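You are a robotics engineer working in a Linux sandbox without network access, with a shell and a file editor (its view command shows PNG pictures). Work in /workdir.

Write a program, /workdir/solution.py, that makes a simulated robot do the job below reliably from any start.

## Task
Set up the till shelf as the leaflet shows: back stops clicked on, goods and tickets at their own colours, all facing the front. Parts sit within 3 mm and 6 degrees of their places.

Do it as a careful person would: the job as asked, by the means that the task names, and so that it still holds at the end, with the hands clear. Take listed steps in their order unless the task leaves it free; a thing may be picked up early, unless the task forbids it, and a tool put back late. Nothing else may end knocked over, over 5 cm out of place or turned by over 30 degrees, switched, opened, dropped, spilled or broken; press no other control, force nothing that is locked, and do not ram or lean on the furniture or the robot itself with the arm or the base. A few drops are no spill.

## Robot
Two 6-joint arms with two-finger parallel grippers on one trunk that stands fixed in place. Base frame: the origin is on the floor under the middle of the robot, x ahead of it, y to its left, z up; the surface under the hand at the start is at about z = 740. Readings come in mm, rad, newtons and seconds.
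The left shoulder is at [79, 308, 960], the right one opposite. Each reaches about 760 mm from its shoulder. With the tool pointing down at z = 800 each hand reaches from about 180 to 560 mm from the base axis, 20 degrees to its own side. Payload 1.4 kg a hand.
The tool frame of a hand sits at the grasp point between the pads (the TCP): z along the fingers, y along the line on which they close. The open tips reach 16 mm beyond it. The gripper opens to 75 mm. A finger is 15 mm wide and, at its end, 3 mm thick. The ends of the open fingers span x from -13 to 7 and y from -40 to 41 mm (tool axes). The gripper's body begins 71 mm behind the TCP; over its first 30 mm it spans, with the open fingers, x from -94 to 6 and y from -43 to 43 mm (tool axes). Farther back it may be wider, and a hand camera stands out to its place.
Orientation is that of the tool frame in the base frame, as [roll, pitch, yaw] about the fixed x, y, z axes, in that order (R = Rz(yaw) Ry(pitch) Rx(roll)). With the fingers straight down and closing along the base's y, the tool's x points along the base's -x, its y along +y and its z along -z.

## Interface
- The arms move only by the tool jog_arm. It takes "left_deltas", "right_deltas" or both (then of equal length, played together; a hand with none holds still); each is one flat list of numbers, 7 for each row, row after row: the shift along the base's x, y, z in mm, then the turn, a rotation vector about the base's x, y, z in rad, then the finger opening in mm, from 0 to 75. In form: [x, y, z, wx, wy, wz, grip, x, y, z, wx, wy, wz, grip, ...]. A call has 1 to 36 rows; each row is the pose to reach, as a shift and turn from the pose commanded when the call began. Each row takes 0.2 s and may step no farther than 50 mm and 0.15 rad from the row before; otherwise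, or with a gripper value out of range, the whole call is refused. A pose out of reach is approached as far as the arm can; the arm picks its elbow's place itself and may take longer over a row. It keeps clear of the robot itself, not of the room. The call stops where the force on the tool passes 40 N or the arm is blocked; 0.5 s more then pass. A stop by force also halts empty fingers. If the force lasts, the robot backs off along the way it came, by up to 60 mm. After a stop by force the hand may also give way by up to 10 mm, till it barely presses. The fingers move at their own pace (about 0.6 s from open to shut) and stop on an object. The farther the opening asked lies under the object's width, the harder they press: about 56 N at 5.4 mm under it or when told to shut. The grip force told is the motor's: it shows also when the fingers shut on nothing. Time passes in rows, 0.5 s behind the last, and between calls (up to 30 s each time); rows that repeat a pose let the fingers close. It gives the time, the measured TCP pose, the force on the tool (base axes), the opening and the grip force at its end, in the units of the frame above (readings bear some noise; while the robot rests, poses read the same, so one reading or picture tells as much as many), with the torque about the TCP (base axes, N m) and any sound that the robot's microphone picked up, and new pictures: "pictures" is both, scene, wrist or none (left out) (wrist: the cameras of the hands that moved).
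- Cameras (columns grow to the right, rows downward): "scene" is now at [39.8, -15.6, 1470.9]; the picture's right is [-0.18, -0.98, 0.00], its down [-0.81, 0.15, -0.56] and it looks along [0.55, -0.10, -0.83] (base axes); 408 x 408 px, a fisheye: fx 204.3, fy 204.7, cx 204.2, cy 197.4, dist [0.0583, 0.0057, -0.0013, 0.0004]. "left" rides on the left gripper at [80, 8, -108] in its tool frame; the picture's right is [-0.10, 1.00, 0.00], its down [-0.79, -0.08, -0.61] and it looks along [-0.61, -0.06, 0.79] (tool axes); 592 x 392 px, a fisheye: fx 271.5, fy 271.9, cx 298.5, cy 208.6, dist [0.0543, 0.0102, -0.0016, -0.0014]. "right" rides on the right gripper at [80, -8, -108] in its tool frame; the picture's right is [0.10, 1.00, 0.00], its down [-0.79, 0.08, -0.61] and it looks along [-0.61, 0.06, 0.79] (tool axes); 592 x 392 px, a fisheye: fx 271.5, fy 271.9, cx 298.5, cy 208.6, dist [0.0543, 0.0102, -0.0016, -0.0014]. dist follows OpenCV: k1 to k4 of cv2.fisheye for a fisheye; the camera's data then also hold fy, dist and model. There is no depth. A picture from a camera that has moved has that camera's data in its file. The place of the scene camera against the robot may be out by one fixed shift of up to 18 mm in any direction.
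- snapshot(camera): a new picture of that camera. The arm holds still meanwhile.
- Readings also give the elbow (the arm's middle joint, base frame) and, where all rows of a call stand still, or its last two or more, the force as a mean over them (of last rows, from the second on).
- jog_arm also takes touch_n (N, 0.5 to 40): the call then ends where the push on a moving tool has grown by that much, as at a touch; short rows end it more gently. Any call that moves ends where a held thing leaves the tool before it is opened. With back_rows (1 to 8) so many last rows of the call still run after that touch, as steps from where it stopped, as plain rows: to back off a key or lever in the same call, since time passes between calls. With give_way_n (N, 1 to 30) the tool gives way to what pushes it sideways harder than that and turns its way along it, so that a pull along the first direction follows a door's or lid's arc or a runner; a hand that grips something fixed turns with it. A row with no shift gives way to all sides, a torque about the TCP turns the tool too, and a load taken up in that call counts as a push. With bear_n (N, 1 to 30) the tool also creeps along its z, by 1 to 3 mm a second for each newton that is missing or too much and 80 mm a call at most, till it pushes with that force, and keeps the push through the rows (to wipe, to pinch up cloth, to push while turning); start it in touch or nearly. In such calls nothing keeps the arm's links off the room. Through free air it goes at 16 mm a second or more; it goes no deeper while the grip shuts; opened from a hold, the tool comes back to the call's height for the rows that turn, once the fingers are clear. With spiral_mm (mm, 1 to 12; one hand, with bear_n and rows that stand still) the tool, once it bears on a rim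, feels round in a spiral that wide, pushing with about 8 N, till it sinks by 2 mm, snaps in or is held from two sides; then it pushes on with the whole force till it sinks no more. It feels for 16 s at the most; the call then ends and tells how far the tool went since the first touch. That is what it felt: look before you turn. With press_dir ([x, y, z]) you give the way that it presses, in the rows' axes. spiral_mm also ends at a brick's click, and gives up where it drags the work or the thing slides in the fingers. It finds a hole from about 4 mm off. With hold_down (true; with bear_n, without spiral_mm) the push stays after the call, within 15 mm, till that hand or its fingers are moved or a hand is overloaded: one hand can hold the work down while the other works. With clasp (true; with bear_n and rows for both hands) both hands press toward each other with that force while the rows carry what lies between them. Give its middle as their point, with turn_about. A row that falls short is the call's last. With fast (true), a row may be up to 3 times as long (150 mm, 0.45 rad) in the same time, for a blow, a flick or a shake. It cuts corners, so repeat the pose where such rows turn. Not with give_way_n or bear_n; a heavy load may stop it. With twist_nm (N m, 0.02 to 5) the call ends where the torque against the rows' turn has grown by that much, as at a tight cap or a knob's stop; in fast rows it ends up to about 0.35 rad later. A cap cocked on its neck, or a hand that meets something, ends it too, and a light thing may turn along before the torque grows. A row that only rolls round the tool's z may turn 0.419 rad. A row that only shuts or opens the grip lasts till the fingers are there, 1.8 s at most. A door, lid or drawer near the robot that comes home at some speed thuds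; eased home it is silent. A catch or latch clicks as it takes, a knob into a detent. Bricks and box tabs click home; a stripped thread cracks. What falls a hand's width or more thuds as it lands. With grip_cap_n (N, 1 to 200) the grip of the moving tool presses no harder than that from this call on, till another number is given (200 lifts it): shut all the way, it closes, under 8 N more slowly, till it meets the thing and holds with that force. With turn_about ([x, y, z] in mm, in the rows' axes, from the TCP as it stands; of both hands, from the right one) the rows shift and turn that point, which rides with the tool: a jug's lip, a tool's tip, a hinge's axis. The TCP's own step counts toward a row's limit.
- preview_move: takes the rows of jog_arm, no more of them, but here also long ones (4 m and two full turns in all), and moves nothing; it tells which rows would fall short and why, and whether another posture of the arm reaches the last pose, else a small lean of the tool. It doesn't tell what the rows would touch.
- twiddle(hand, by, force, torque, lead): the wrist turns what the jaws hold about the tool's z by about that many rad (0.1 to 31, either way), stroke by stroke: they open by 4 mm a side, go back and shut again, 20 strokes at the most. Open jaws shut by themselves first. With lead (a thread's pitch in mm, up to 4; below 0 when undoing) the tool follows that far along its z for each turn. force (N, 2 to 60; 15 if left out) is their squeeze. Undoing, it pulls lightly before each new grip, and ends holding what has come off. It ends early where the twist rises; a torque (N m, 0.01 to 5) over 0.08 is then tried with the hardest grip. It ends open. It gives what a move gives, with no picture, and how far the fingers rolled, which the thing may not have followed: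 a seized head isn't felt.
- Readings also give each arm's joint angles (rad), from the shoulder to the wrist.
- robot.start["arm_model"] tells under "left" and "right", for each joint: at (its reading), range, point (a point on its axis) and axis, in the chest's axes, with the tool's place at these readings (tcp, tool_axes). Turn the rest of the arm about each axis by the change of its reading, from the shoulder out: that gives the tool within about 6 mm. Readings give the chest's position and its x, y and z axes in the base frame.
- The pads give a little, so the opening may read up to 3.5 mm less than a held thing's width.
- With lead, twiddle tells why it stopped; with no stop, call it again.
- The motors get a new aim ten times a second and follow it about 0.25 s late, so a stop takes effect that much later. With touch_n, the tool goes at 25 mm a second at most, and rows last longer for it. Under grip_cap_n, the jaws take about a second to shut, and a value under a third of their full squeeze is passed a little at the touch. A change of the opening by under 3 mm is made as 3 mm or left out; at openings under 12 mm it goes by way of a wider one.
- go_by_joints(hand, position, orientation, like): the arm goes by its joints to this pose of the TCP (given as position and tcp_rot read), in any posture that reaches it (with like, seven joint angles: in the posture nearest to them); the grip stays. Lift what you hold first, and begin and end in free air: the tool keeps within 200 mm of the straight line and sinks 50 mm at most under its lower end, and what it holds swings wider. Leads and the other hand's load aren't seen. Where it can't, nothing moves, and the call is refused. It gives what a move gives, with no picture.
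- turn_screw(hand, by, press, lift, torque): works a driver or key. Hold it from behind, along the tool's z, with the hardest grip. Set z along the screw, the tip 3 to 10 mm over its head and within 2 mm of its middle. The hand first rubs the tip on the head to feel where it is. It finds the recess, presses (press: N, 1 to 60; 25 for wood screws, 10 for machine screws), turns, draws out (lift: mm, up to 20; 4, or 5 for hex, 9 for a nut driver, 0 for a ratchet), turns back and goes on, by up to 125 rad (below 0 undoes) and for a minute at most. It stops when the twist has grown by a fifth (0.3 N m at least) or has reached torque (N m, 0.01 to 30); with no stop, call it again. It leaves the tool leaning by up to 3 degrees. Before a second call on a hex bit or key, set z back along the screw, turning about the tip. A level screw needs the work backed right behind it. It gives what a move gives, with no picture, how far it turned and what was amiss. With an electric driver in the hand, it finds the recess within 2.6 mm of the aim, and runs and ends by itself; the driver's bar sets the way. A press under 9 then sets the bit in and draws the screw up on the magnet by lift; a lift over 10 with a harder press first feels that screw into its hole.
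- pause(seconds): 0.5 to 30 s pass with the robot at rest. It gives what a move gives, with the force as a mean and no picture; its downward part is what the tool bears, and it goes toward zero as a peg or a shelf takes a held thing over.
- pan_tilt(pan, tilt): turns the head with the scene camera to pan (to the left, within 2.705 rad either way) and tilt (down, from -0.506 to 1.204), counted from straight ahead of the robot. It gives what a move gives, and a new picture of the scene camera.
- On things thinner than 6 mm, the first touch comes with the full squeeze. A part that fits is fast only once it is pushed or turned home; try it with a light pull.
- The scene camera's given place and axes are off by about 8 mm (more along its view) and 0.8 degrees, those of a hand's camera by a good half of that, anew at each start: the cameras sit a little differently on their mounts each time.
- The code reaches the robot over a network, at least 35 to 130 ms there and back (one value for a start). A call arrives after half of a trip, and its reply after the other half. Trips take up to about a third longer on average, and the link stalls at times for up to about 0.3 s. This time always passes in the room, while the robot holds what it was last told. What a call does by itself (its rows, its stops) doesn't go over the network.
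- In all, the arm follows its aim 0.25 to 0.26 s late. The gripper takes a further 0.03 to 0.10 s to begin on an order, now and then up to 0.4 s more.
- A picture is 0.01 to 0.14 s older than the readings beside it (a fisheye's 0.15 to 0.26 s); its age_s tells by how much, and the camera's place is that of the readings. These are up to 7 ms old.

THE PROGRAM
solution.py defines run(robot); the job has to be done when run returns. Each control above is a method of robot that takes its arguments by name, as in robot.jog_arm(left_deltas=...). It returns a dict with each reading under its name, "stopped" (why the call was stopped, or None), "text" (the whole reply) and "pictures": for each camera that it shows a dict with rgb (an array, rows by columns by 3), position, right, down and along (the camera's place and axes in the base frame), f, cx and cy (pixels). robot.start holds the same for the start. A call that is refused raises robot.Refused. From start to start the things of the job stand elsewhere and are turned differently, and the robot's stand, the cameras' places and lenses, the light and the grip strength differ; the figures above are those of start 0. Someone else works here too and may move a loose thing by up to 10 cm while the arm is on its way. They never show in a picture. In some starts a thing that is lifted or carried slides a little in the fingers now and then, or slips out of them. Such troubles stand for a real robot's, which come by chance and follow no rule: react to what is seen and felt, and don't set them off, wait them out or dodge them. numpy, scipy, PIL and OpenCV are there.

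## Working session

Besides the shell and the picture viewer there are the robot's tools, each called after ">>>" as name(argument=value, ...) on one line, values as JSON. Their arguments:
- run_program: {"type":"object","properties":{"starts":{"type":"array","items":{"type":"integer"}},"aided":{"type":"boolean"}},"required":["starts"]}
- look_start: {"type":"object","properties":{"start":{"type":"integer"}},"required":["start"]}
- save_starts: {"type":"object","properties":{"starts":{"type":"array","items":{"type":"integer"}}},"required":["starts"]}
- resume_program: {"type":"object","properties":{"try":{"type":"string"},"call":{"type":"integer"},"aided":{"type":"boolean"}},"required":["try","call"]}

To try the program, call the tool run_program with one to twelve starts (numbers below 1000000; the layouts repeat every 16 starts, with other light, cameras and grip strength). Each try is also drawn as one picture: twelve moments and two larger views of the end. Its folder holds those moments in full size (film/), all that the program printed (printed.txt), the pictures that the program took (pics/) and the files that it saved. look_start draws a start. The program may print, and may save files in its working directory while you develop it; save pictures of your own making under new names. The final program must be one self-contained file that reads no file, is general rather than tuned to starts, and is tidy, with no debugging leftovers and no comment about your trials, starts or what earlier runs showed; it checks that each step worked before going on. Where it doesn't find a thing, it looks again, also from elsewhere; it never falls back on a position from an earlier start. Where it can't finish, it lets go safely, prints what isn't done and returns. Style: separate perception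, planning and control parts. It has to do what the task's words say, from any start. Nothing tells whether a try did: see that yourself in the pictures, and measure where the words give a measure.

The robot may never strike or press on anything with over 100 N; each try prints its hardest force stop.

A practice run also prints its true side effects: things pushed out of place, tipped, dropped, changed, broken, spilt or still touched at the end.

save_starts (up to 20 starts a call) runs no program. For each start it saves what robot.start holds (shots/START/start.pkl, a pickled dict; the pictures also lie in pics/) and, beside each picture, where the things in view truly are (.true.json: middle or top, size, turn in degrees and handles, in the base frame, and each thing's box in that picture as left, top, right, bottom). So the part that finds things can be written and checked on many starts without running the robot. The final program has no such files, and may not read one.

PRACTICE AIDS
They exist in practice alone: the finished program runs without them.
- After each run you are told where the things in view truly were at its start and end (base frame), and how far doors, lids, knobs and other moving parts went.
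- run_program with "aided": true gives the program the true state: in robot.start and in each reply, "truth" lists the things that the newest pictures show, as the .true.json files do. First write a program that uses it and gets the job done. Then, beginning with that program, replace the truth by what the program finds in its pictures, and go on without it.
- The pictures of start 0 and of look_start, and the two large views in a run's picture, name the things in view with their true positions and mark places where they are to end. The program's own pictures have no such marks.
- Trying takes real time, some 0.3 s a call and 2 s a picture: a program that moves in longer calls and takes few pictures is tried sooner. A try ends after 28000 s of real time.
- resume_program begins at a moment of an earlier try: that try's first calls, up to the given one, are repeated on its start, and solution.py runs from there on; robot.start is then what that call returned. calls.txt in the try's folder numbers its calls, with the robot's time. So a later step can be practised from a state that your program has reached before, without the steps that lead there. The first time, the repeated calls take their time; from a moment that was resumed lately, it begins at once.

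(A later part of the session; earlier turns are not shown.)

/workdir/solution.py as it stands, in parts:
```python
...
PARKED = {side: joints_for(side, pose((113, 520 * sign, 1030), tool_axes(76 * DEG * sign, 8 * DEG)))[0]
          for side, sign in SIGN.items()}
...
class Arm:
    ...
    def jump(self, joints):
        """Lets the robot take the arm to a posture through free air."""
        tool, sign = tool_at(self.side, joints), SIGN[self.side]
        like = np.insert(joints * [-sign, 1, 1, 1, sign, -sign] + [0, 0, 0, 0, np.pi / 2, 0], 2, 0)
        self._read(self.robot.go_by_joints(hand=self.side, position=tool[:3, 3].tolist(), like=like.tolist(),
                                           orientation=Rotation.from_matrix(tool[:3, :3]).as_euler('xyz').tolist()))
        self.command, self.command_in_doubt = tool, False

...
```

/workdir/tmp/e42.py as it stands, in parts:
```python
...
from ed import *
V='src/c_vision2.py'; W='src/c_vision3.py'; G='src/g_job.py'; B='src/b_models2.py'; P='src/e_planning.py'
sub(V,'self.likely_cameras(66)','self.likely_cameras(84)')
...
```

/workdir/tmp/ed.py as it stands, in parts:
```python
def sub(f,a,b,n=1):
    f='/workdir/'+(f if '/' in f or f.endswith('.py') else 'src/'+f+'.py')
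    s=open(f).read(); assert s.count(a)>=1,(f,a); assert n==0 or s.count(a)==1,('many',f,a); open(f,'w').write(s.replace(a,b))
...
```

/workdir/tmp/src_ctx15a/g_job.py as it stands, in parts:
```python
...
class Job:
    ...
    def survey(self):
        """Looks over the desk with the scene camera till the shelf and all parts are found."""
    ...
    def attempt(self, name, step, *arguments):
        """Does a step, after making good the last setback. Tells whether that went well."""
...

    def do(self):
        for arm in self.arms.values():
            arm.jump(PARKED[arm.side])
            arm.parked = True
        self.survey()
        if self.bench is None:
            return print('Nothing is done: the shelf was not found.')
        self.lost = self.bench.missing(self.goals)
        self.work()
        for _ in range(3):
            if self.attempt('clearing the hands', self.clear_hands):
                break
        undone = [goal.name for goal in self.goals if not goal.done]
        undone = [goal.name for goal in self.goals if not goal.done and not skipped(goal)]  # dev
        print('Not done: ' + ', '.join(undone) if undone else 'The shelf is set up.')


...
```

View /workdir/runs/037_start144/film.png

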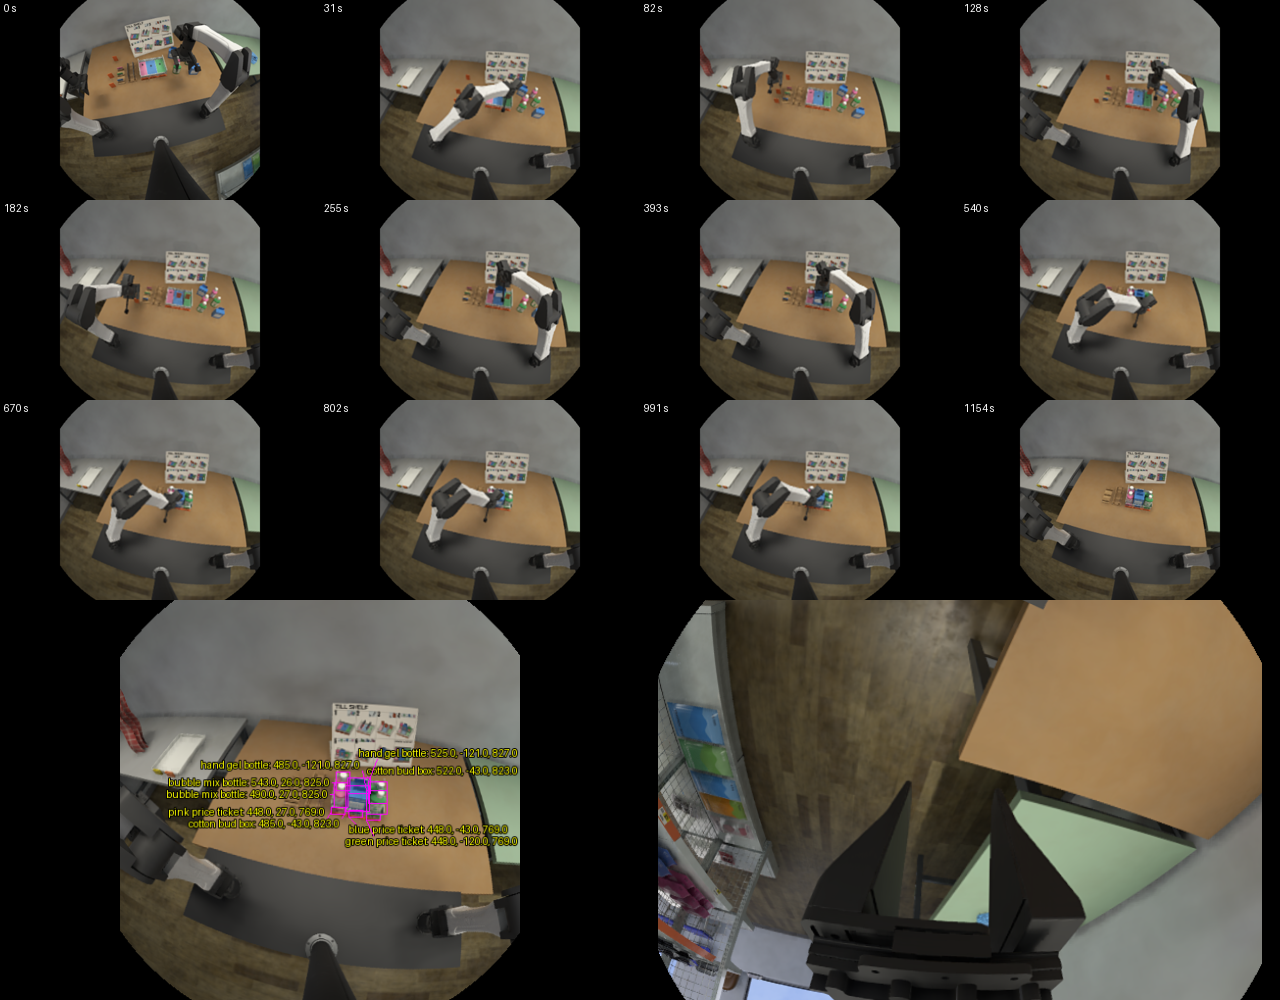

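```bash
cd /workdir && cat src/c_vision.py src/c_vision2.py | head -c 29000
```

```text
# ======================================================================================
# Perception: pictures, outlines and pose fitting
# ======================================================================================

# Each colour is a line in the plane (log R/G, log B/G), from dull to rich, and a range of
# log brightness against the desk's. Slate takes on the tint of its surroundings and overlaps the
# others. So does pale, which stands for white in any light and goes by the lack of hue alone.
HUES = {
    WHITE: ((-0.04, 0.0), (0.03, 0.02), (-0.45, 3.0)),
    DARK: ((-0.05, 0.06), (0.03, -0.02), (-4.0, -0.6)),
    PINK: ((0.33, 0.16), (0.85, 0.40), (-1.2, 3.0)),
    BLUE: ((-0.33, 0.27), (-1.10, 0.70), (-1.3, 3.0)),
    GREEN: ((-0.40, -0.27), (-0.95, -0.70), (-1.3, 3.0)),
    ORANGE: ((0.50, -0.38), (1.15, -0.75), (-1.3, 3.0)),
    WOOD: ((0.17, -0.27), (0.29, -0.45), (-1.2, 3.0)),
    SLATE: ((0.05, -0.04), (-0.28, 0.28), (-4.0, -0.1)),
}
DESK_HUE = np.array([0.21, -0.33])


class Picture:
    """A fisheye picture with, for each pixel, the chance that it shows each colour."""

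    def __init__(self, data):
        self.rgb = np.asarray(data['rgb'], np.uint8)
        self.focal = np.array([data['f'], data.get('fy', data['f'])], float)
        self.centre = np.array([data['cx'], data['cy']], float)
        self.bend = np.asarray(data.get('dist', np.zeros(4)), float)
        u, _, v = np.linalg.svd(np.c_[data['right'], data['down'], data['along']])
        self.reported = pose(data['position'], u @ v)
        self.size = np.array(self.rgb.shape[1::-1])
        self.smooth = cv2.GaussianBlur(self.rgb.astype(np.float32), (0, 0), 0.7)
        self._classify()

    def _classify(self):
        logs = np.log(self.smooth + 6)
        light = logs.mean(2)
        hue = np.dstack([logs[..., 0] - logs[..., 1], logs[..., 2] - logs[..., 1]])
        desk = (np.abs(hue - DESK_HUE).max(2) < 0.13) & (light > 4.1)
        self.level = 4.8
        if desk.sum() > 1500:
            hue -= np.clip(0.7 * (np.median(hue[desk], 0) - DESK_HUE), -0.07, 0.07).astype(np.float32)
            self.level = float(np.percentile(light[desk], 65))
        light -= self.level
        costs = []
        for colour in range(len(HUES)):
            dull, rich, (darkest, lightest) = (np.array(v, np.float32) for v in HUES[colour])
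            line, red, blue = rich - dull, hue[..., 0] - dull[0], hue[..., 1] - dull[1]
            along = np.clip((red * line[0] + blue * line[1]) / (line @ line), 0, 1)
            costs.append(((red - along * line[0]) ** 2 + (blue - along * line[1]) ** 2) / 0.09 ** 2
                         + (np.maximum(darkest - light, 0) + np.maximum(light - lightest, 0)) ** 2 / 0.12 ** 2)
        costs = np.array(costs)
        weights = np.exp(-0.5 * np.clip(costs - costs[:SLATE].min(0), 0, 40))
        pale = 1 / (1 + np.sum(hue ** 2, 2) ** 2 / 0.3 ** 4)
        self.chance = np.concatenate([weights[:SLATE] / weights[:SLATE].sum(0), [weights[SLATE], pale]])

    def _spread(self, angle):
        square = angle * angle
        return 1 + square * (self.bend[0] + square * (self.bend[1] + square * (self.bend[2] + square * self.bend[3])))

    def project(self, points):
        """Pixels of points that are given in the camera's frame."""
        side = np.hypot(points[..., 0], points[..., 1]) + 1e-9
        angle = np.minimum(np.arctan2(side, points[..., 2]), 1.7)
        return points[..., :2] * (angle * self._spread(angle) / side)[..., None] * self.focal + self.centre

    def rays(self, pixels):
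        flat = (np.asarray(pixels, float) - self.centre) / self.focal
        side = np.linalg.norm(flat, axis=-1) + 1e-12
        angle = side
        for _ in range(7):
            angle = side / self._spread(angle)
        return np.concatenate([flat * (np.sin(angle) / side)[..., None], np.cos(angle)[..., None]], -1)

    def shows(self, pixels, margin=3):
        return (np.all((pixels > margin) & (pixels < self.size - 1 - margin), -1)
                & (np.linalg.norm((pixels - self.centre) / self.focal, axis=-1) < 1.10))

    def chance_at(self, pixels, colours):
        columns, rows = np.moveaxis(np.clip(np.rint(pixels).astype(int), 0, self.size - 1), -1, 0)
        return self.chance[colours, rows, columns]


def cast(things, camera, rays):
    """For rays in the camera's frame: the depth, and the thing, solid and colour that each meets."""
    depth, colour = np.full(len(rays), np.inf), np.full(len(rays), UNKNOWN)
    owner, solid = np.full(len(rays), -1), np.full(len(rays), -1)
    for i, (model, place) in enumerate(things):
        view = inverse(place) @ camera
        new_depth, new_solid = model.cast(view[:3, 3], rays @ view[:3, :3].T)
        nearer = new_depth < depth
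        depth[nearer], owner[nearer], solid[nearer] = new_depth[nearer], i, new_solid[nearer]
        colour[nearer] = model.colours[new_solid[nearer]]
    return depth, owner, solid, colour


class Outline:
    """Points on the visible edges of one of the things, with the colours to both their sides."""

    def __init__(self, picture, camera, things, index, spacing=3.5):
        model, place = things[index]
        view = inverse(camera) @ place
        facing = (model.normals @ inverse(view)[:3, 3] + model.offsets > 0)[model.edges[:, 2:4]]
        shown = (facing.sum(1) == 1) | (facing.all(1) & (model.sharp | model.marked))
        edges = model.edges[shown]
        ends = model.points[edges[:, :2]]
        ends_seen = picture.project(apply(view, ends))
        lengths = np.minimum(np.linalg.norm(ends_seen[:, 0] - ends_seen[:, 1], axis=1), 400)
        counts = np.diff(np.rint(np.r_[0, np.cumsum(lengths)] / spacing)).astype(int)
        which = np.repeat(np.arange(len(edges)), counts)
        share = (np.arange(len(which)) - np.repeat(np.cumsum(counts) - counts, counts) + 0.5) / counts[which]
        self.edge, self.crowd = edges[which], counts[which]
        self.marked = (model.marked[shown] & (lengths > 4.5))[which]
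        self.tangent = unit(ends[which, 1] - ends[which, 0])
        self.points = ends[which, 0] + share[:, None] * (ends[which, 1] - ends[which, 0])
        self.keep(picture.shows(picture.project(apply(view, self.points)), 4))

        pixels, normals = self.seen(picture, view)
        probes = pixels + normals * np.array([-1.8, -0.4, 0.4, 1.8])[:, None, None]
        depth, owner, solid, colour = (v.reshape(4, -1) for v in
                                       cast(things, camera, picture.rays(probes.reshape(-1, 2))))
        own = (owner[1:3] == index) & (solid[1:3] == self.edge[:, 4])
        unhidden = np.all(own | (depth[1:3] > np.linalg.norm(apply(view, self.points), axis=1) - 4), 0)
        self.before, self.behind = colour[1], colour[2]
        flush = (self.before == self.behind) & ~own.all(0)
        alike = np.isin(colour[1:3], (WHITE, SLATE, PALE)).all(0) & (colour[1:3] == PALE).any(0)
        self.behind = np.where(alike, self.before, self.behind)
        self.clean = (colour[0] == colour[1]) & (colour[2] == colour[3])
        self.keep(own.any(0) & unhidden & ~flush & (colour != MASKED).all(0))

    def keep(self, chosen):
        for name, values in vars(self).items():
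            setattr(self, name, values[chosen])

    def seen(self, picture, view):
        pixels = picture.project(apply(view, self.points))
        along = unit(picture.project(apply(view, self.points + 0.3 * self.tangent)) - pixels)
        return pixels, along[:, ::-1] * [1, -1]

    def agreement(self, picture, pixels, normals, gap=2.0):
        """How well the colours to both sides of the pixels fit, from -1 to 1."""
        score = 0
        for mine, other, side in ((self.before, self.behind, -1), (self.behind, self.before, 1)):
            colours = np.maximum(mine, 0)
            contrast = (picture.chance_at(pixels + side * gap * normals, colours)
                        - picture.chance_at(pixels - side * gap * normals, colours))
            score = score + contrast * np.where(mine < 0, 0, np.where(other < 0, 1, 0.5))
        return score

    def match(self, picture, view, reach):
        """The normals, the pixels where the picture has these edges, and the trust in each."""
        pixels, normals = self.seen(picture, view)
        steps = np.arange(-reach - 1.5, reach + 1.51, 0.5)
        line = pixels + steps[:, None, None] * normals
        along = normals[:, ::-1] * [1, -1]
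        tones = sum(cv2.remap(picture.smooth, (line + side * along).astype(np.float32), None, cv2.INTER_LINEAR,
                              borderMode=cv2.BORDER_REPLICATE) for side in (-1, 0, 1)) / 3
        slope = np.linalg.norm(tones[4:] - tones[:-4], axis=2) / np.exp(picture.level)
        steps, line = steps[3:-3], line[3:-3]
        lower, middle, upper = slope[:-2], slope[1:-1], slope[2:]
        crease = self.before == self.behind
        fitting = np.where(crease, np.where(self.marked, 3.0, 0.3 * (reach <= 2.5)),
                           np.maximum(self.agreement(picture, line, normals), 0))
        trust = fitting * np.clip((middle - 0.04) / 0.12, 0, 1) * ((middle >= lower) & (middle > upper))
        best = np.argmax(trust * np.exp(-0.5 * (steps[:, None] / reach) ** 2) * (0.5 + np.minimum(middle, 0.5)), 0)
        at = (best, np.arange(len(best)))
        fine = 0.25 * (upper[at] - lower[at]) / np.maximum(2 * middle[at] - upper[at] - lower[at], 1e-6)
        found = pixels + (steps[best] + np.clip(fine, -0.25, 0.25))[:, None] * normals
        return normals, found, trust[at] * np.where(self.clean, 1, 0.5)


def pixel_rates(picture, points, normals):
    """How far a pixel moves along its normal for each mm that its point moves, in camera axes."""
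    pixels = picture.project(points)
    return pixels, np.stack([np.sum((picture.project(points + 0.05 * axis) - pixels) * normals, 1) / 0.05
                             for axis in np.eye(3)], 1)
DESK_AREA = np.array([[240.0, -620.0], [800.0, 800.0]])
FARTHEST_X, SEEK_RADIUS, HUNT_RADIUS = 750.0, 160.0, 300.0
SUPPORT_NEEDED, SUPPORT_TO_LOCK, POINTS_NEEDED, MERIT_NEEDED = 0.4, 0.48, 22, 1.45


def level_shifts(radius):
    steps = np.linspace(-radius, radius, 11)
    return grid(steps, steps, [0])


class Thing:
    """A model at a place. A fit may take it from its anchor, or else from its last place, by its spread
    about its pivot. A thing that is fixed has no spread."""

    def __init__(self, name, model, place, spread=None):
        self.name, self.model, self.place, self.spread = name, model, place, spread
        self.anchor, self.pivot = None, pose()


class View:
    """Fits a camera and things to one picture. Riders are things that move with the camera."""

    def __init__(self, picture, camera, doubt, things, riders=(), fitted=None):
        self.picture, self.camera, self.riders = picture, camera, list(riders)
        self.things, self.fitted = list(things) + self.riders, fitted
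        self.expected, self.doubt, self.doubt_left = camera, doubt, doubt
        self.support, self.count = {}, {}

    def scene(self):
        return [(thing.model, thing.place) for thing in self.things]

    def outline(self, thing, spacing=3.5):
        """A mark counts only on a held part, where no other edge comes near it."""
        outline = Outline(self.picture, self.camera, self.scene(), self.things.index(thing), spacing)
        outline.keep(~outline.marked | (thing in self.riders))
        return outline

    def colour_fit(self, thing):
        """How well the colours of the thing's faces fit the picture, from 0 to 1."""
        corners = self.picture.project(apply(inverse(self.camera) @ thing.place, thing.model.points))
        pixels = grid(*np.linspace(corners.min(0), corners.max(0), 22).T)
        pixels = pixels[self.picture.shows(pixels)]
        _, owner, _, colour = cast(self.scene(), self.camera, self.picture.rays(pixels))
        own = owner == self.things.index(thing)
        return self.picture.chance_at(pixels[own], colour[own]).sum() / (own.sum() + 3)

    def coloured_outline(self, thing, spacing):
        outline = self.outline(thing, spacing)
        outline.keep(outline.before != outline.behind)
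        return outline

    def traced(self):
        return [thing for thing in self.fitted or self.things if len(thing.model.edges)]

    def shows(self, thing):
        return self.count.get(thing, 0) >= POINTS_NEEDED and self.support[thing] >= SUPPORT_NEEDED

    def merit(self, thing):
        return self.support.get(thing, 0) + self.colour_fit(thing)

    def lacks(self, thing):
        return self.count.get(thing, 0) >= POINTS_NEEDED and self.support[thing] < SUPPORT_NEEDED

    def move_camera(self, camera):
        for rider in self.riders:
            rider.place = camera @ inverse(self.camera) @ rider.place
            if rider.anchor is not None:
                rider.anchor = camera @ inverse(self.camera) @ rider.anchor
        self.camera = camera

    def likely_cameras(self, reach):
        """The camera, turned by each of the few shifts of the picture, up to reach pixels, that fit best."""
        steps = np.arange(-reach, reach + 1, 3.0)
        shifts, scores, seen = grid(steps, steps), 0, [np.empty((0, 2))]
        for thing in self.traced():
            if thing not in self.riders:
                outline = self.coloured_outline(thing, 7)
                pixels, normals = outline.seen(self.picture, inverse(self.camera) @ thing.place)
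                scores = scores + outline.agreement(self.picture, pixels + shifts[:, None], normals, 3.5).sum(1)
                seen.append(pixels)
        pixels, cameras = np.vstack(seen), []
        while len(cameras) < 7 and len(pixels) > 10:
            shift = shifts[np.argmax(scores)]
            scores[np.linalg.norm(shifts - shift, axis=1) < 14] = -np.inf
            correction = Rotation.align_vectors(self.picture.rays(pixels), self.picture.rays(pixels + shift))[0]
            cameras.append(self.camera @ pose(rotation=correction.as_matrix()))
        return cameras

    def lock_on(self, thing):
        """Moves a camera that may be far off to where it shows a fixed thing best, and tells whether it does so."""
        cameras, fits = self.likely_cameras(84), [(0.0, self.camera)]
        self.fitted = [thing]
        for camera in cameras:
            self.move_camera(camera)
            self.refine((14, 12, 12, 10, 8, 6, 4, 3, 2, 1.5))
            if self.shows(thing):
                fits.append((self.support[thing], self.camera))
        support, camera = max(fits, key=lambda fit: fit[0])
        self.fitted = None
        self.move_camera(camera)
        return support > SUPPORT_TO_LOCK

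    def rank_places(self, thing, places, shifts):
        """Each of these places with its best shift, as (outline's score, place), the best fit first."""
        to_camera, results = inverse(self.camera), []
        pixel = norm(apply(places[0], thing.model.centre) - self.camera[:3, 3]) / self.picture.focal[0]
        gaps = {max(1.5, gap / pixel) for gap in (1.2, 3.5)}
        for thing.place in places:
            outline = self.coloured_outline(thing, 2 if pixel > 2 else 4)
            _, normals = outline.seen(self.picture, to_camera @ thing.place)
            pixels = self.picture.project(apply(to_camera, apply(thing.place, outline.points) + shifts[:, None]))
            scores = sum(outline.agreement(self.picture, pixels, normals, gap).sum(1) for gap in gaps)
            score = scores.max() / len(gaps) / (len(normals) + 12)
            thing.place = shifted(thing.place, shifts[scores.argmax()])
            results.append((score + self.colour_fit(thing), score, thing.place))
        return [result[1:] for result in sorted(results, key=lambda result: -result[0])]

    def try_places(self, thing, places, shifts):
        """Puts the thing at the best of these places, and gives its outline's score."""
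        score, thing.place = self.rank_places(thing, places, shifts)[0]
        return score

    def try_standing(self, thing, spot, radius, yaws):
        return self.try_places(thing, standing(spot, yaws), level_shifts(radius))

    def fallen_places(self, part, spot, rise):
        """The best few ways for a part to lie over a spot, so far above the desk: flat, or with an end propped up."""
        sight = self.camera[:3, 3] - np.r_[spot, DESK_Z + 30]
        raised = np.r_[spot, 0] + rise * sight / sight[2]
        flat = self.rank_places(part, [shifted(place, raised) for place in part.kind.fallen], level_shifts(35))
        places = [shifted(lying(part.model, turn(slope * np.cross(place[:3, 2], UP)) @ place[:3, :3],
                                apply(place, part.model.centre)[:2]), rise * UP)
                  for _, place in flat[:10] for slope in np.array([0, 13, 26, 40, -15, -30]) * DEG]
        return [place for _, place in self.rank_places(part, places, level_shifts(22))[:4]]

    def place_roughly(self, thing, radius, yaws):
        """Moves a standing thing to the best fit near its place, if there is a fair one."""
        place = thing.place
        if self.try_standing(thing, place[:2, 3], radius, yaws) < 0.3:
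            thing.place = place

    def likely_spots(self, thing, count=4):
        """Free spots on the desk where the picture has the thing's colour."""
        spots = grid(*(np.arange(low, high, 8.0) for low, high in DESK_AREA.T))
        for other in self.things:
            if other is not thing and other not in self.riders:
                inside = apply(inverse(other.place), np.c_[spots, np.full(len(spots), DESK_Z + 10)])
                near = np.flatnonzero(np.linalg.norm(inside - other.model.centre, axis=1) < other.model.radius + 20)
                spots = np.delete(spots, near[other.model.distance(inside[near]) < 14], 0)
        half = thing.model.high[0] - thing.model.low[0]
        core = grid([-0.2 * half[0], 0.2 * half[0]], [-0.22 * half[1], 0.22 * half[1]],
                    np.linspace(0.1, 0.92, 5) * half[2])
        pixels = self.picture.project(apply(inverse(self.camera), np.c_[spots, np.full(len(spots), DESK_Z)][:, None]
                                            + core))
        inside = self.picture.shows(pixels, 0)
        own, white = ((self.picture.chance_at(pixels, colour) * inside).mean(1)
                      for colour in (thing.model.colours[0], PALE))
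        scores = own + 0.7 * np.minimum(white, own) * (PALE in thing.model.colours)
        found = []
        while len(found) < count and scores.max() > 0.25:
            found.append(spots[scores.argmax()])
            scores[np.linalg.norm(spots - found[-1], axis=1) < 35] = 0
        return found

    def stray_spots(self, model, count=3):
        """Spots on the desk under patches of a model's colour that none of the things accounts for."""
        spots = grid(*(np.arange(low, high, 6.0) for low, high in DESK_AREA.T), [DESK_Z + 30])
        pixels = self.picture.project(apply(inverse(self.camera), spots))
        chosen = np.flatnonzero(self.picture.shows(pixels) & (self.picture.chance_at(pixels, model.colours[0]) > 0.6))
        for shift in grid([-2, 2], [-2, 2]):
            colours = cast(self.scene(), self.camera, self.picture.rays(pixels[chosen] + shift))[3]
            chosen = chosen[~np.isin(colours, (model.colours[0], SLATE))]
        spots, found = spots[chosen[:2000], :2], []
        while len(found) < count and len(spots):
            near = np.linalg.norm(spots[:, None] - spots, axis=2) < 65
            patch = near[near.sum(1).argmax()]
            if patch.sum() < 12:
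                break
            found.append(spots[patch].mean(0))
            spots = spots[~patch]
        return [spot for spot in found if spot[0] < FARTHEST_X]

    def find_standing(self, part, yaws):
        """Searches the desk for a part, and gives the score."""
        best, best_place = 0.0, part.place
        for spot in self.likely_spots(part, 6):
            score = self.try_standing(part, spot, 20, yaws)
            if score > best and not any(part.overlaps(thing) for thing in self.things if thing is not part):
                best, best_place = score, part.place
        part.place = best_place
        return best

    def refine(self, reaches):
        """Fits the camera and all places at once. What the picture does not bear out stays where it was."""
        frame = lambda thing: self.camera if thing in self.riders else np.eye(4)
        before = {thing: inverse(frame(thing)) @ thing.place for thing in self.traced()}
        for index, reach in enumerate(reaches):
            if index in (0, len(reaches) // 2):
                outlines = {thing: self.outline(thing) for thing in before}
                outlines = {thing: outline for thing, outline in outlines.items() if len(outline.points) > 3}
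            matches = {thing: outline.match(self.picture, inverse(self.camera) @ thing.place, reach)
                       for thing, outline in outlines.items()}
            for _ in range(2):
                priors = {thing: frame(thing) @ before[thing] if thing.anchor is None else thing.anchor
                          for thing in outlines}
                misses = self._step(outlines, matches, priors, max(0.5, reach / 3))
        self.support, self.count = {}, {}
        for thing, outline in outlines.items():
            coloured = (outline.before != outline.behind) & outline.clean
            self.count[thing] = int(coloured.sum())
            self.support[thing] = float(np.sum((np.abs(misses[thing]) < 1) * np.minimum(2 * matches[thing][2], 1)
                                               * coloured) / max(coloured.sum(), 1))
            if not self.shows(thing):
                thing.place = frame(thing) @ before[thing]

    def _step(self, outlines, matches, priors, softness):
        free = [thing for thing in outlines if thing.spread is not None]
        columns = {thing: np.arange(6) + 6 * (i + 1) for i, thing in enumerate(free)}
        normal, pull, misses = np.zeros((6 * len(free) + 6,) * 2), np.zeros(6 * len(free) + 6), {}
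        normal[:6, :6] = np.linalg.inv(self.doubt)
        pull[:6] = normal[:6, :6] @ difference(self.expected, self.camera)
        for thing in free:
            axes = np.kron(np.eye(2), (thing.place @ thing.pivot)[:3, :3] if thing in self.riders else np.eye(3))
            firmness = axes / thing.spread ** 2 @ axes.T
            normal[np.ix_(columns[thing], columns[thing])] = firmness
            pull[columns[thing]] = firmness @ difference(priors[thing] @ thing.pivot, thing.place @ thing.pivot)
        for thing, outline in outlines.items():
            normals, found, trust = matches[thing]
            points = apply(thing.place, outline.points)
            pixels, rates = pixel_rates(self.picture, apply(inverse(self.camera), points), normals)
            rates = rates @ self.camera[:3, :3].T
            misses[thing] = np.sum((found - pixels) * normals, 1)
            weights = trust / (1 + (misses[thing] / softness) ** 2) / (1 + outline.crowd / 15) / softness
            slopes = -np.c_[rates, np.cross(points - self.camera[:3, 3], rates)] * (thing not in self.riders)
            used = np.arange(6)
            if thing in columns:
                slopes = np.c_[slopes, rates, np.cross(points - (thing.place @ thing.pivot)[:3, 3], rates)]
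                used = np.r_[used, columns[thing]]
            normal[np.ix_(used, used)] += slopes.T @ (slopes * weights[:, None])
            pull[used] += slopes.T @ (weights * misses[thing])
        covariance = np.linalg.inv(normal)
        change = covariance @ pull
        for thing in free:
            thing.place = nudged(thing.place @ thing.pivot, change[columns[thing]]) @ inverse(thing.pivot)
        self.move_camera(nudged(self.camera, change[:6]))
        self.doubt_left = covariance[:6, :6]
        return misses


def find_shelf(picture):
    """The rough place of the shelf, by its three stripes, and how well they fit."""
    points = np.vstack([grid(np.linspace(-62, 62, 5), [y - 16, y + 16], [FLOOR_Z]) for y in LANE_Y.values()])
    colours = np.repeat(list(LANE_Y), 10)
    spots = grid(*(np.arange(low, high, 8.0) for low, high in DESK_AREA.T), [DESK_Z])
    best, best_place = 0.0, None
    for yaw in np.arange(-40, 41, 10) * DEG:
        seen = apply(inverse(picture.reported), spots[:, None] + points @ turn((0, 0, yaw)).T)
        scores = picture.chance_at(picture.project(seen), colours).mean(1)
        if scores.max() > best:
            best, best_place = scores.max(), upright(*spots[scores > scores.max() - 0.04].mean(0), yaw)
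    return best_place, best


def nominal_mount(side):
    """The hand camera's pose in the tool's frame, and its doubt."""
    sign = 1 if side == 'left' else -1
    u, _, v = np.linalg.svd(np.c_[[-0.10 * sign, 1, 0], [-0.79, -0.08 * sign, -0.61], [-0.61, -0.06 * sign, 0.79]])
    doubt = np.eye(6) * (0.45 * DEG) ** 2
    doubt[:3, :3] = u @ v @ np.diag([3.0, 3.0, 7.0]) ** 2 @ (u @ v).T
    return pose((80, 8 * sign, -108), u @ v), doubt


def measure_mount(picture, side, opening):
    """The hand camera's true pose in the tool's frame, from the outlines of the fingers."""
    fingers = Thing('fingers', Model([Solid(shape, DARK) for shape in finger_shapes(opening)]), pose())
    body = Thing('hand', Model([Solid(block((-94, 12), (-75, 75), (-110, -50)), MASKED, traced=False)]), pose())
    view = View(picture, *nominal_mount(side), [fingers, body])
    view.refine((22, 16, 12, 8))
    view.refine((6, 4, 3, 2, 1.5, 1.5))
    return view.camera
```

```bash
cd /workdir && cat src/d_kinematics.py; python build.py final && cat > tmp/unused.py <<'E'
import ast,re,collections
src=open('/workdir/solution.py').read(); tree=ast.parse(src)
loads=collections.Counter(); attrs=collections.Counter()
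for n in ast.walk(tree):
    if isinstance(n,ast.Name) and isinstance(n.ctx,ast.Load): loads[n.id]+=1
    if isinstance(n,ast.Attribute) and isinstance(n.ctx,ast.Load): attrs[n.attr]+=1
for n in tree.body:
    if isinstance(n,(ast.FunctionDef,ast.ClassDef)) and not loads[n.name]: print('unused',n.name)
    if isinstance(n,ast.Assign):
        for t in ast.walk(n):
            if isinstance(t,ast.Name) and isinstance(t.ctx,ast.Store) and t.id.isupper() and not loads[t.id]: print('unused const',t.id)
    if isinstance(n,(ast.Import,ast.ImportFrom)):
        for a in n.names:
            if not loads[a.asname or a.name]: print('unused import',a.name)
    if isinstance(n,ast.ClassDef):
        for m in n.body:
            if isinstance(m,ast.FunctionDef) and not m.name.startswith('__') and not attrs[m.name]: print('unused method',n.name,m.name)
for n in ast.walk(tree):
    if isinstance(n,ast.Attribute) and isinstance(n.ctx,ast.Store) and not attrs[n.attr]: print('unused attr',n.attr,n.lineno)
    if isinstance(n,ast.FunctionDef):
        L={x.id for x in ast.walk(n) if isinstance(x,ast.Name) and isinstance(x.ctx,ast.Load)}
        for x in ast.walk(n):
            if isinstance(x,ast.Name) and isinstance(x.ctx,ast.Store) and x.id not in L and x.id!='_': print('unused local',n.name,x.id,x.lineno)
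        for a in n.args.args:
            if a.arg not in L and a.arg!='self': print('unused arg',n.name,a.arg)
import builtins
defined={x.id for x in ast.walk(tree) if isinstance(x,ast.Name) and isinstance(x.ctx,ast.Store)}|{x.name for x in ast.walk(tree) if isinstance(x,(ast.FunctionDef,ast.ClassDef,ast.ExceptHandler))}|{x.arg for x in ast.walk(tree) if isinstance(x,ast.arg)}|{a.asname or a.name for x in ast.walk(tree) if isinstance(x,(ast.Import,ast.ImportFrom)) for a in x.names}|set(dir(builtins))
print('undefined',[k for k in loads if k not in defined])
print(max(map(len,src.split('\n'))),len(src.split('\n')))
E
python tmp/unused.py; grep -n -i "log(\|open(\|truth\|# dev\|start [0-9]\|trial run\|debug" solution.py; grep -n "#" solution.py | grep -v "====" 
```

```text
# ======================================================================================
# Planning: the arms' kinematics
# ======================================================================================

SIGN = {'left': 1, 'right': -1}
UPPER_ARM, FOREARM, FOREARM_RISE, WRIST_LINK = 264.0, 245.0, 60.0, 74.0
TOOL_ON_WRIST = np.array([44.0, 0.0, 166.3])
TOOL_AXES = np.array([[0.0, 0.0, 1.0], [0.0, 1.0, 0.0], [-1.0, 0.0, 0.0]])
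JOINT_LOW = np.array([-2.0, -1.43, 0.5, -1.43, -1.43, -1.95])
JOINT_HIGH = np.array([2.0, 1.95, 2.95, 1.43, 1.43, 1.95])
LONGEST_SPAN = 505.0


def tool_axes(yaw=0.0, tilt=0.0):
    """Fingers down and closing along y, then tilted forward, then turned about the vertical."""
    return turn((0, 0, yaw)) @ turn((0, np.pi / 2 - tilt, 0)) @ TOOL_AXES


def shoulder(side):
    return np.array([60.0, 300.0 * SIGN[side], 960.0])


def linkage(side, joints):
    """The tool's pose, and a point and the axis of each joint."""
    base = turn((0, 0, joints[0]))
    upper, fore, link = (base @ turn((0, angle - np.pi / 2, 0)) for angle in np.cumsum(joints[1:4]))
    hand = link @ turn((0, 0, joints[4])) @ turn((joints[5], 0, 0)) @ TOOL_AXES
    points = np.cumsum([shoulder(side), 20 * base[:, 0], UPPER_ARM * upper[:, 0],
                        fore @ (FOREARM, 0, FOREARM_RISE), WRIST_LINK * link[:, 0], np.zeros(3)], 0)
    axes = np.array([base[:, 2], base[:, 1], base[:, 1], base[:, 1], link[:, 2], hand[:, 2]])
    return pose(points[5] + hand @ TOOL_ON_WRIST, hand), points, axes


def tool_at(side, joints):
    return linkage(side, joints)[0]


def jacobian(side, joints, point=None):
    """The twist at a point (the tool's if none) for each rad of each joint."""
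    tool, points, axes = linkage(side, joints)
    return np.c_[np.cross(axes, (tool[:3, 3] if point is None else point) - points), axes].T


def joints_for(side, tool, longest=LONGEST_SPAN):
    """The joint angles for a pose of the tool, or the nearest ones, and the reach to spare in mm."""
    wrist = tool[:3, 3] - tool[:3, :3] @ TOOL_ON_WRIST - shoulder(side)
    yaw = np.arctan2(wrist[1], wrist[0])
    x_axis, _, z_axis = tool[:3, :3].T @ turn((0, 0, yaw))
    pitch = np.arctan2(-z_axis[2], z_axis[0])
    out = np.hypot(wrist[0], wrist[1]) - 20 - WRIST_LINK * np.cos(pitch)
    up = wrist[2] + WRIST_LINK * np.sin(pitch)
    forearm, span = np.hypot(FOREARM, FOREARM_RISE), np.clip(np.hypot(out, up), 1.0, longest)
    at_elbow, at_shoulder = np.arccos(np.clip(
        [(UPPER_ARM ** 2 + forearm ** 2 - span ** 2) / (2 * UPPER_ARM * forearm),
         (UPPER_ARM ** 2 + span ** 2 - forearm ** 2) / (2 * UPPER_ARM * span)], -1, 1))
    lift = np.pi / 2 - np.arctan2(up, out) - at_shoulder
    elbow = np.pi - at_elbow + np.arctan2(FOREARM_RISE, FOREARM)
    under = -np.array([np.sin(pitch), 0, np.cos(pitch)])
    roll = np.arctan2(np.cross(under, x_axis) @ z_axis, under @ x_axis)
    joints = np.array([yaw, lift, elbow, pitch - lift - elbow + np.pi / 2, np.arcsin(np.clip(z_axis[1], -1, 1)), roll])
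    return joints, min(longest - np.hypot(out, up), 200 * np.minimum(joints - JOINT_LOW, JOINT_HIGH - joints).min())


class ArmModel:
    """Where an arm truly is. A Kalman filter learns the errors of its six joints and of its base from pictures."""

    def __init__(self, side, mount):
        self.side, self.mount = side, mount
        self.errors = np.zeros(9)
        self.doubt = np.diag([0.015, 0.015, 0.015, 0.025, 0.025, 0.025, 15.0, 15.0, 6.0]) ** 2
        self.calibrated = False

    def tool(self, joints):
        return shifted(tool_at(self.side, joints + self.errors[:6]), self.errors[6:])

    def reach(self, tool):
        """The joint readings that bring the tool to a pose, or near to it, and the reach to spare."""
        joints, spare = joints_for(self.side, shifted(tool, -self.errors[6:]))
        return np.clip(joints, JOINT_LOW, JOINT_HIGH) - self.errors[:6], spare

    def exactly(self, tool):
        """The same for a pose that may lie a little beyond the planned reach."""
        joints = joints_for(self.side, shifted(tool, -self.errors[6:]), LONGEST_SPAN + 6)[0] - self.errors[:6]
        return np.clip(joints, JOINT_LOW - 0.075, JOINT_HIGH + 0.075)

    def rates(self, joints, point):
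        return jacobian(self.side, joints + self.errors[:6], point - self.errors[6:])

    def camera(self, joints):
        """The hand camera's pose, its doubt, and its rates by the errors."""
        camera = self.tool(joints) @ self.mount
        rates = np.c_[self.rates(joints, camera[:3, 3]), np.eye(6, 3)]
        return camera, rates @ self.doubt @ rates.T + np.diag([0.1] * 3 + [3e-4] * 3) ** 2, rates

    def wander(self, change):
        """The errors drift as the posture changes."""
        self.doubt[np.diag_indices(6)] += 0.009 ** 2 * (np.abs(change) + 0.3 * np.abs(change).max()) + 0.001 ** 2

    def learn(self, joints, view):
        _, doubt, rates = self.camera(joints)
        gain = self.doubt @ rates.T @ np.linalg.inv(doubt)
        for _ in range(3):
            self.errors += gain @ difference(view.camera, self.tool(joints) @ self.mount)
        self.doubt -= gain @ (doubt - view.doubt_left) @ gain.T
unused run
undefined []
120 2284
491:        logs = np.log(self.smooth + 6)
20:# Geometry
183:# Models of the things. Each has its origin under its middle and its front toward -x.
280:# The leaflet: what goes where, in which order, and how each part is handled
285:# How far the place of a thing may be off: x, y, z, roll, pitch, yaw.
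457:# Perception: pictures, outlines and pose fitting
460:# Each colour is a line in the plane (log R/G, log B/G), from dull to rich, and a range of
461:# log brightness against the desk's. Slate takes on the tint of its surroundings and overlaps the
462:# others. So does pale, which stands for white in any light and goes by the lack of hue alone.
1155:# Planning: the arms' kinematics
1261:# Planning: grasps and routes
1574:# Control: soft joints with friction
1578:# By how much a joint's aim leads it: to bear the arm, at rest, and on top of that while it slides.
1583:# A pulse of two rows moves a joint once its lead is so many times the friction.
1591:# Paces in mm for each row.
1841:# The job
1868:    # ---- getting about
1898:    # ---- looking
1969:    # ---- taking a part
2033:    # ---- setting a part down
2184:    # ---- the whole
```

```bash
cd /workdir && python - <<'E'
import sys; sys.path.insert(0,'tmp')
from ed import sub
sub('src/g_job.py','''    def do(self):
        for arm in self.arms.values():
            arm.jump(PARKED[arm.side])
            arm.parked = True
        self.survey()
        if self.bench is None:
            return print('Nothing is done: the shelf was not found.')
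''','''    def begin(self):
        """Takes both hands out of the scene camera's way, and looks over the desk."""
        for arm in self.arms.values():
            arm.jump(PARKED[arm.side])
            arm.parked = True
        self.survey()

    def do(self):
        self.attempt('first look', self.begin)
        if self.bench is None:
            return print('Nothing is done: the shelf was not found.')
''')
E
python build.py final && python tmp/unused.py && tail -32 solution.py && cp solution.py tmp/final_a.py
```

```text
unused run
undefined []
120 2288
        """Works on the first step of the leaflet that is not done, till all are done or the tries are used up."""
        while self.tries_left > 0:
            step = next((step for step in self.steps if not all(goal.done for goal in step)), None)
            if step is None:
                return
            for goal in step:
                self.work_on(goal)
            if all(goal.done for goal in step):
                self.attempt('second look', self.check_tickets, step)

    def begin(self):
        """Takes both hands out of the scene camera's way, and looks over the desk."""
        for arm in self.arms.values():
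            arm.jump(PARKED[arm.side])
            arm.parked = True
        self.survey()

    def do(self):
        self.attempt('first look', self.begin)
        if self.bench is None:
            return print('Nothing is done: the shelf was not found.')
        self.lost = self.bench.missing(self.goals)
        self.work()
        for _ in range(3):
            if self.attempt('clearing the hands', self.clear_hands):
                break
        undone = [goal.name for goal in self.goals if not goal.done]
        print('Not done: ' + ', '.join(undone) if undone else 'The shelf is set up.')


def run(robot):
    Job(robot).do()
```

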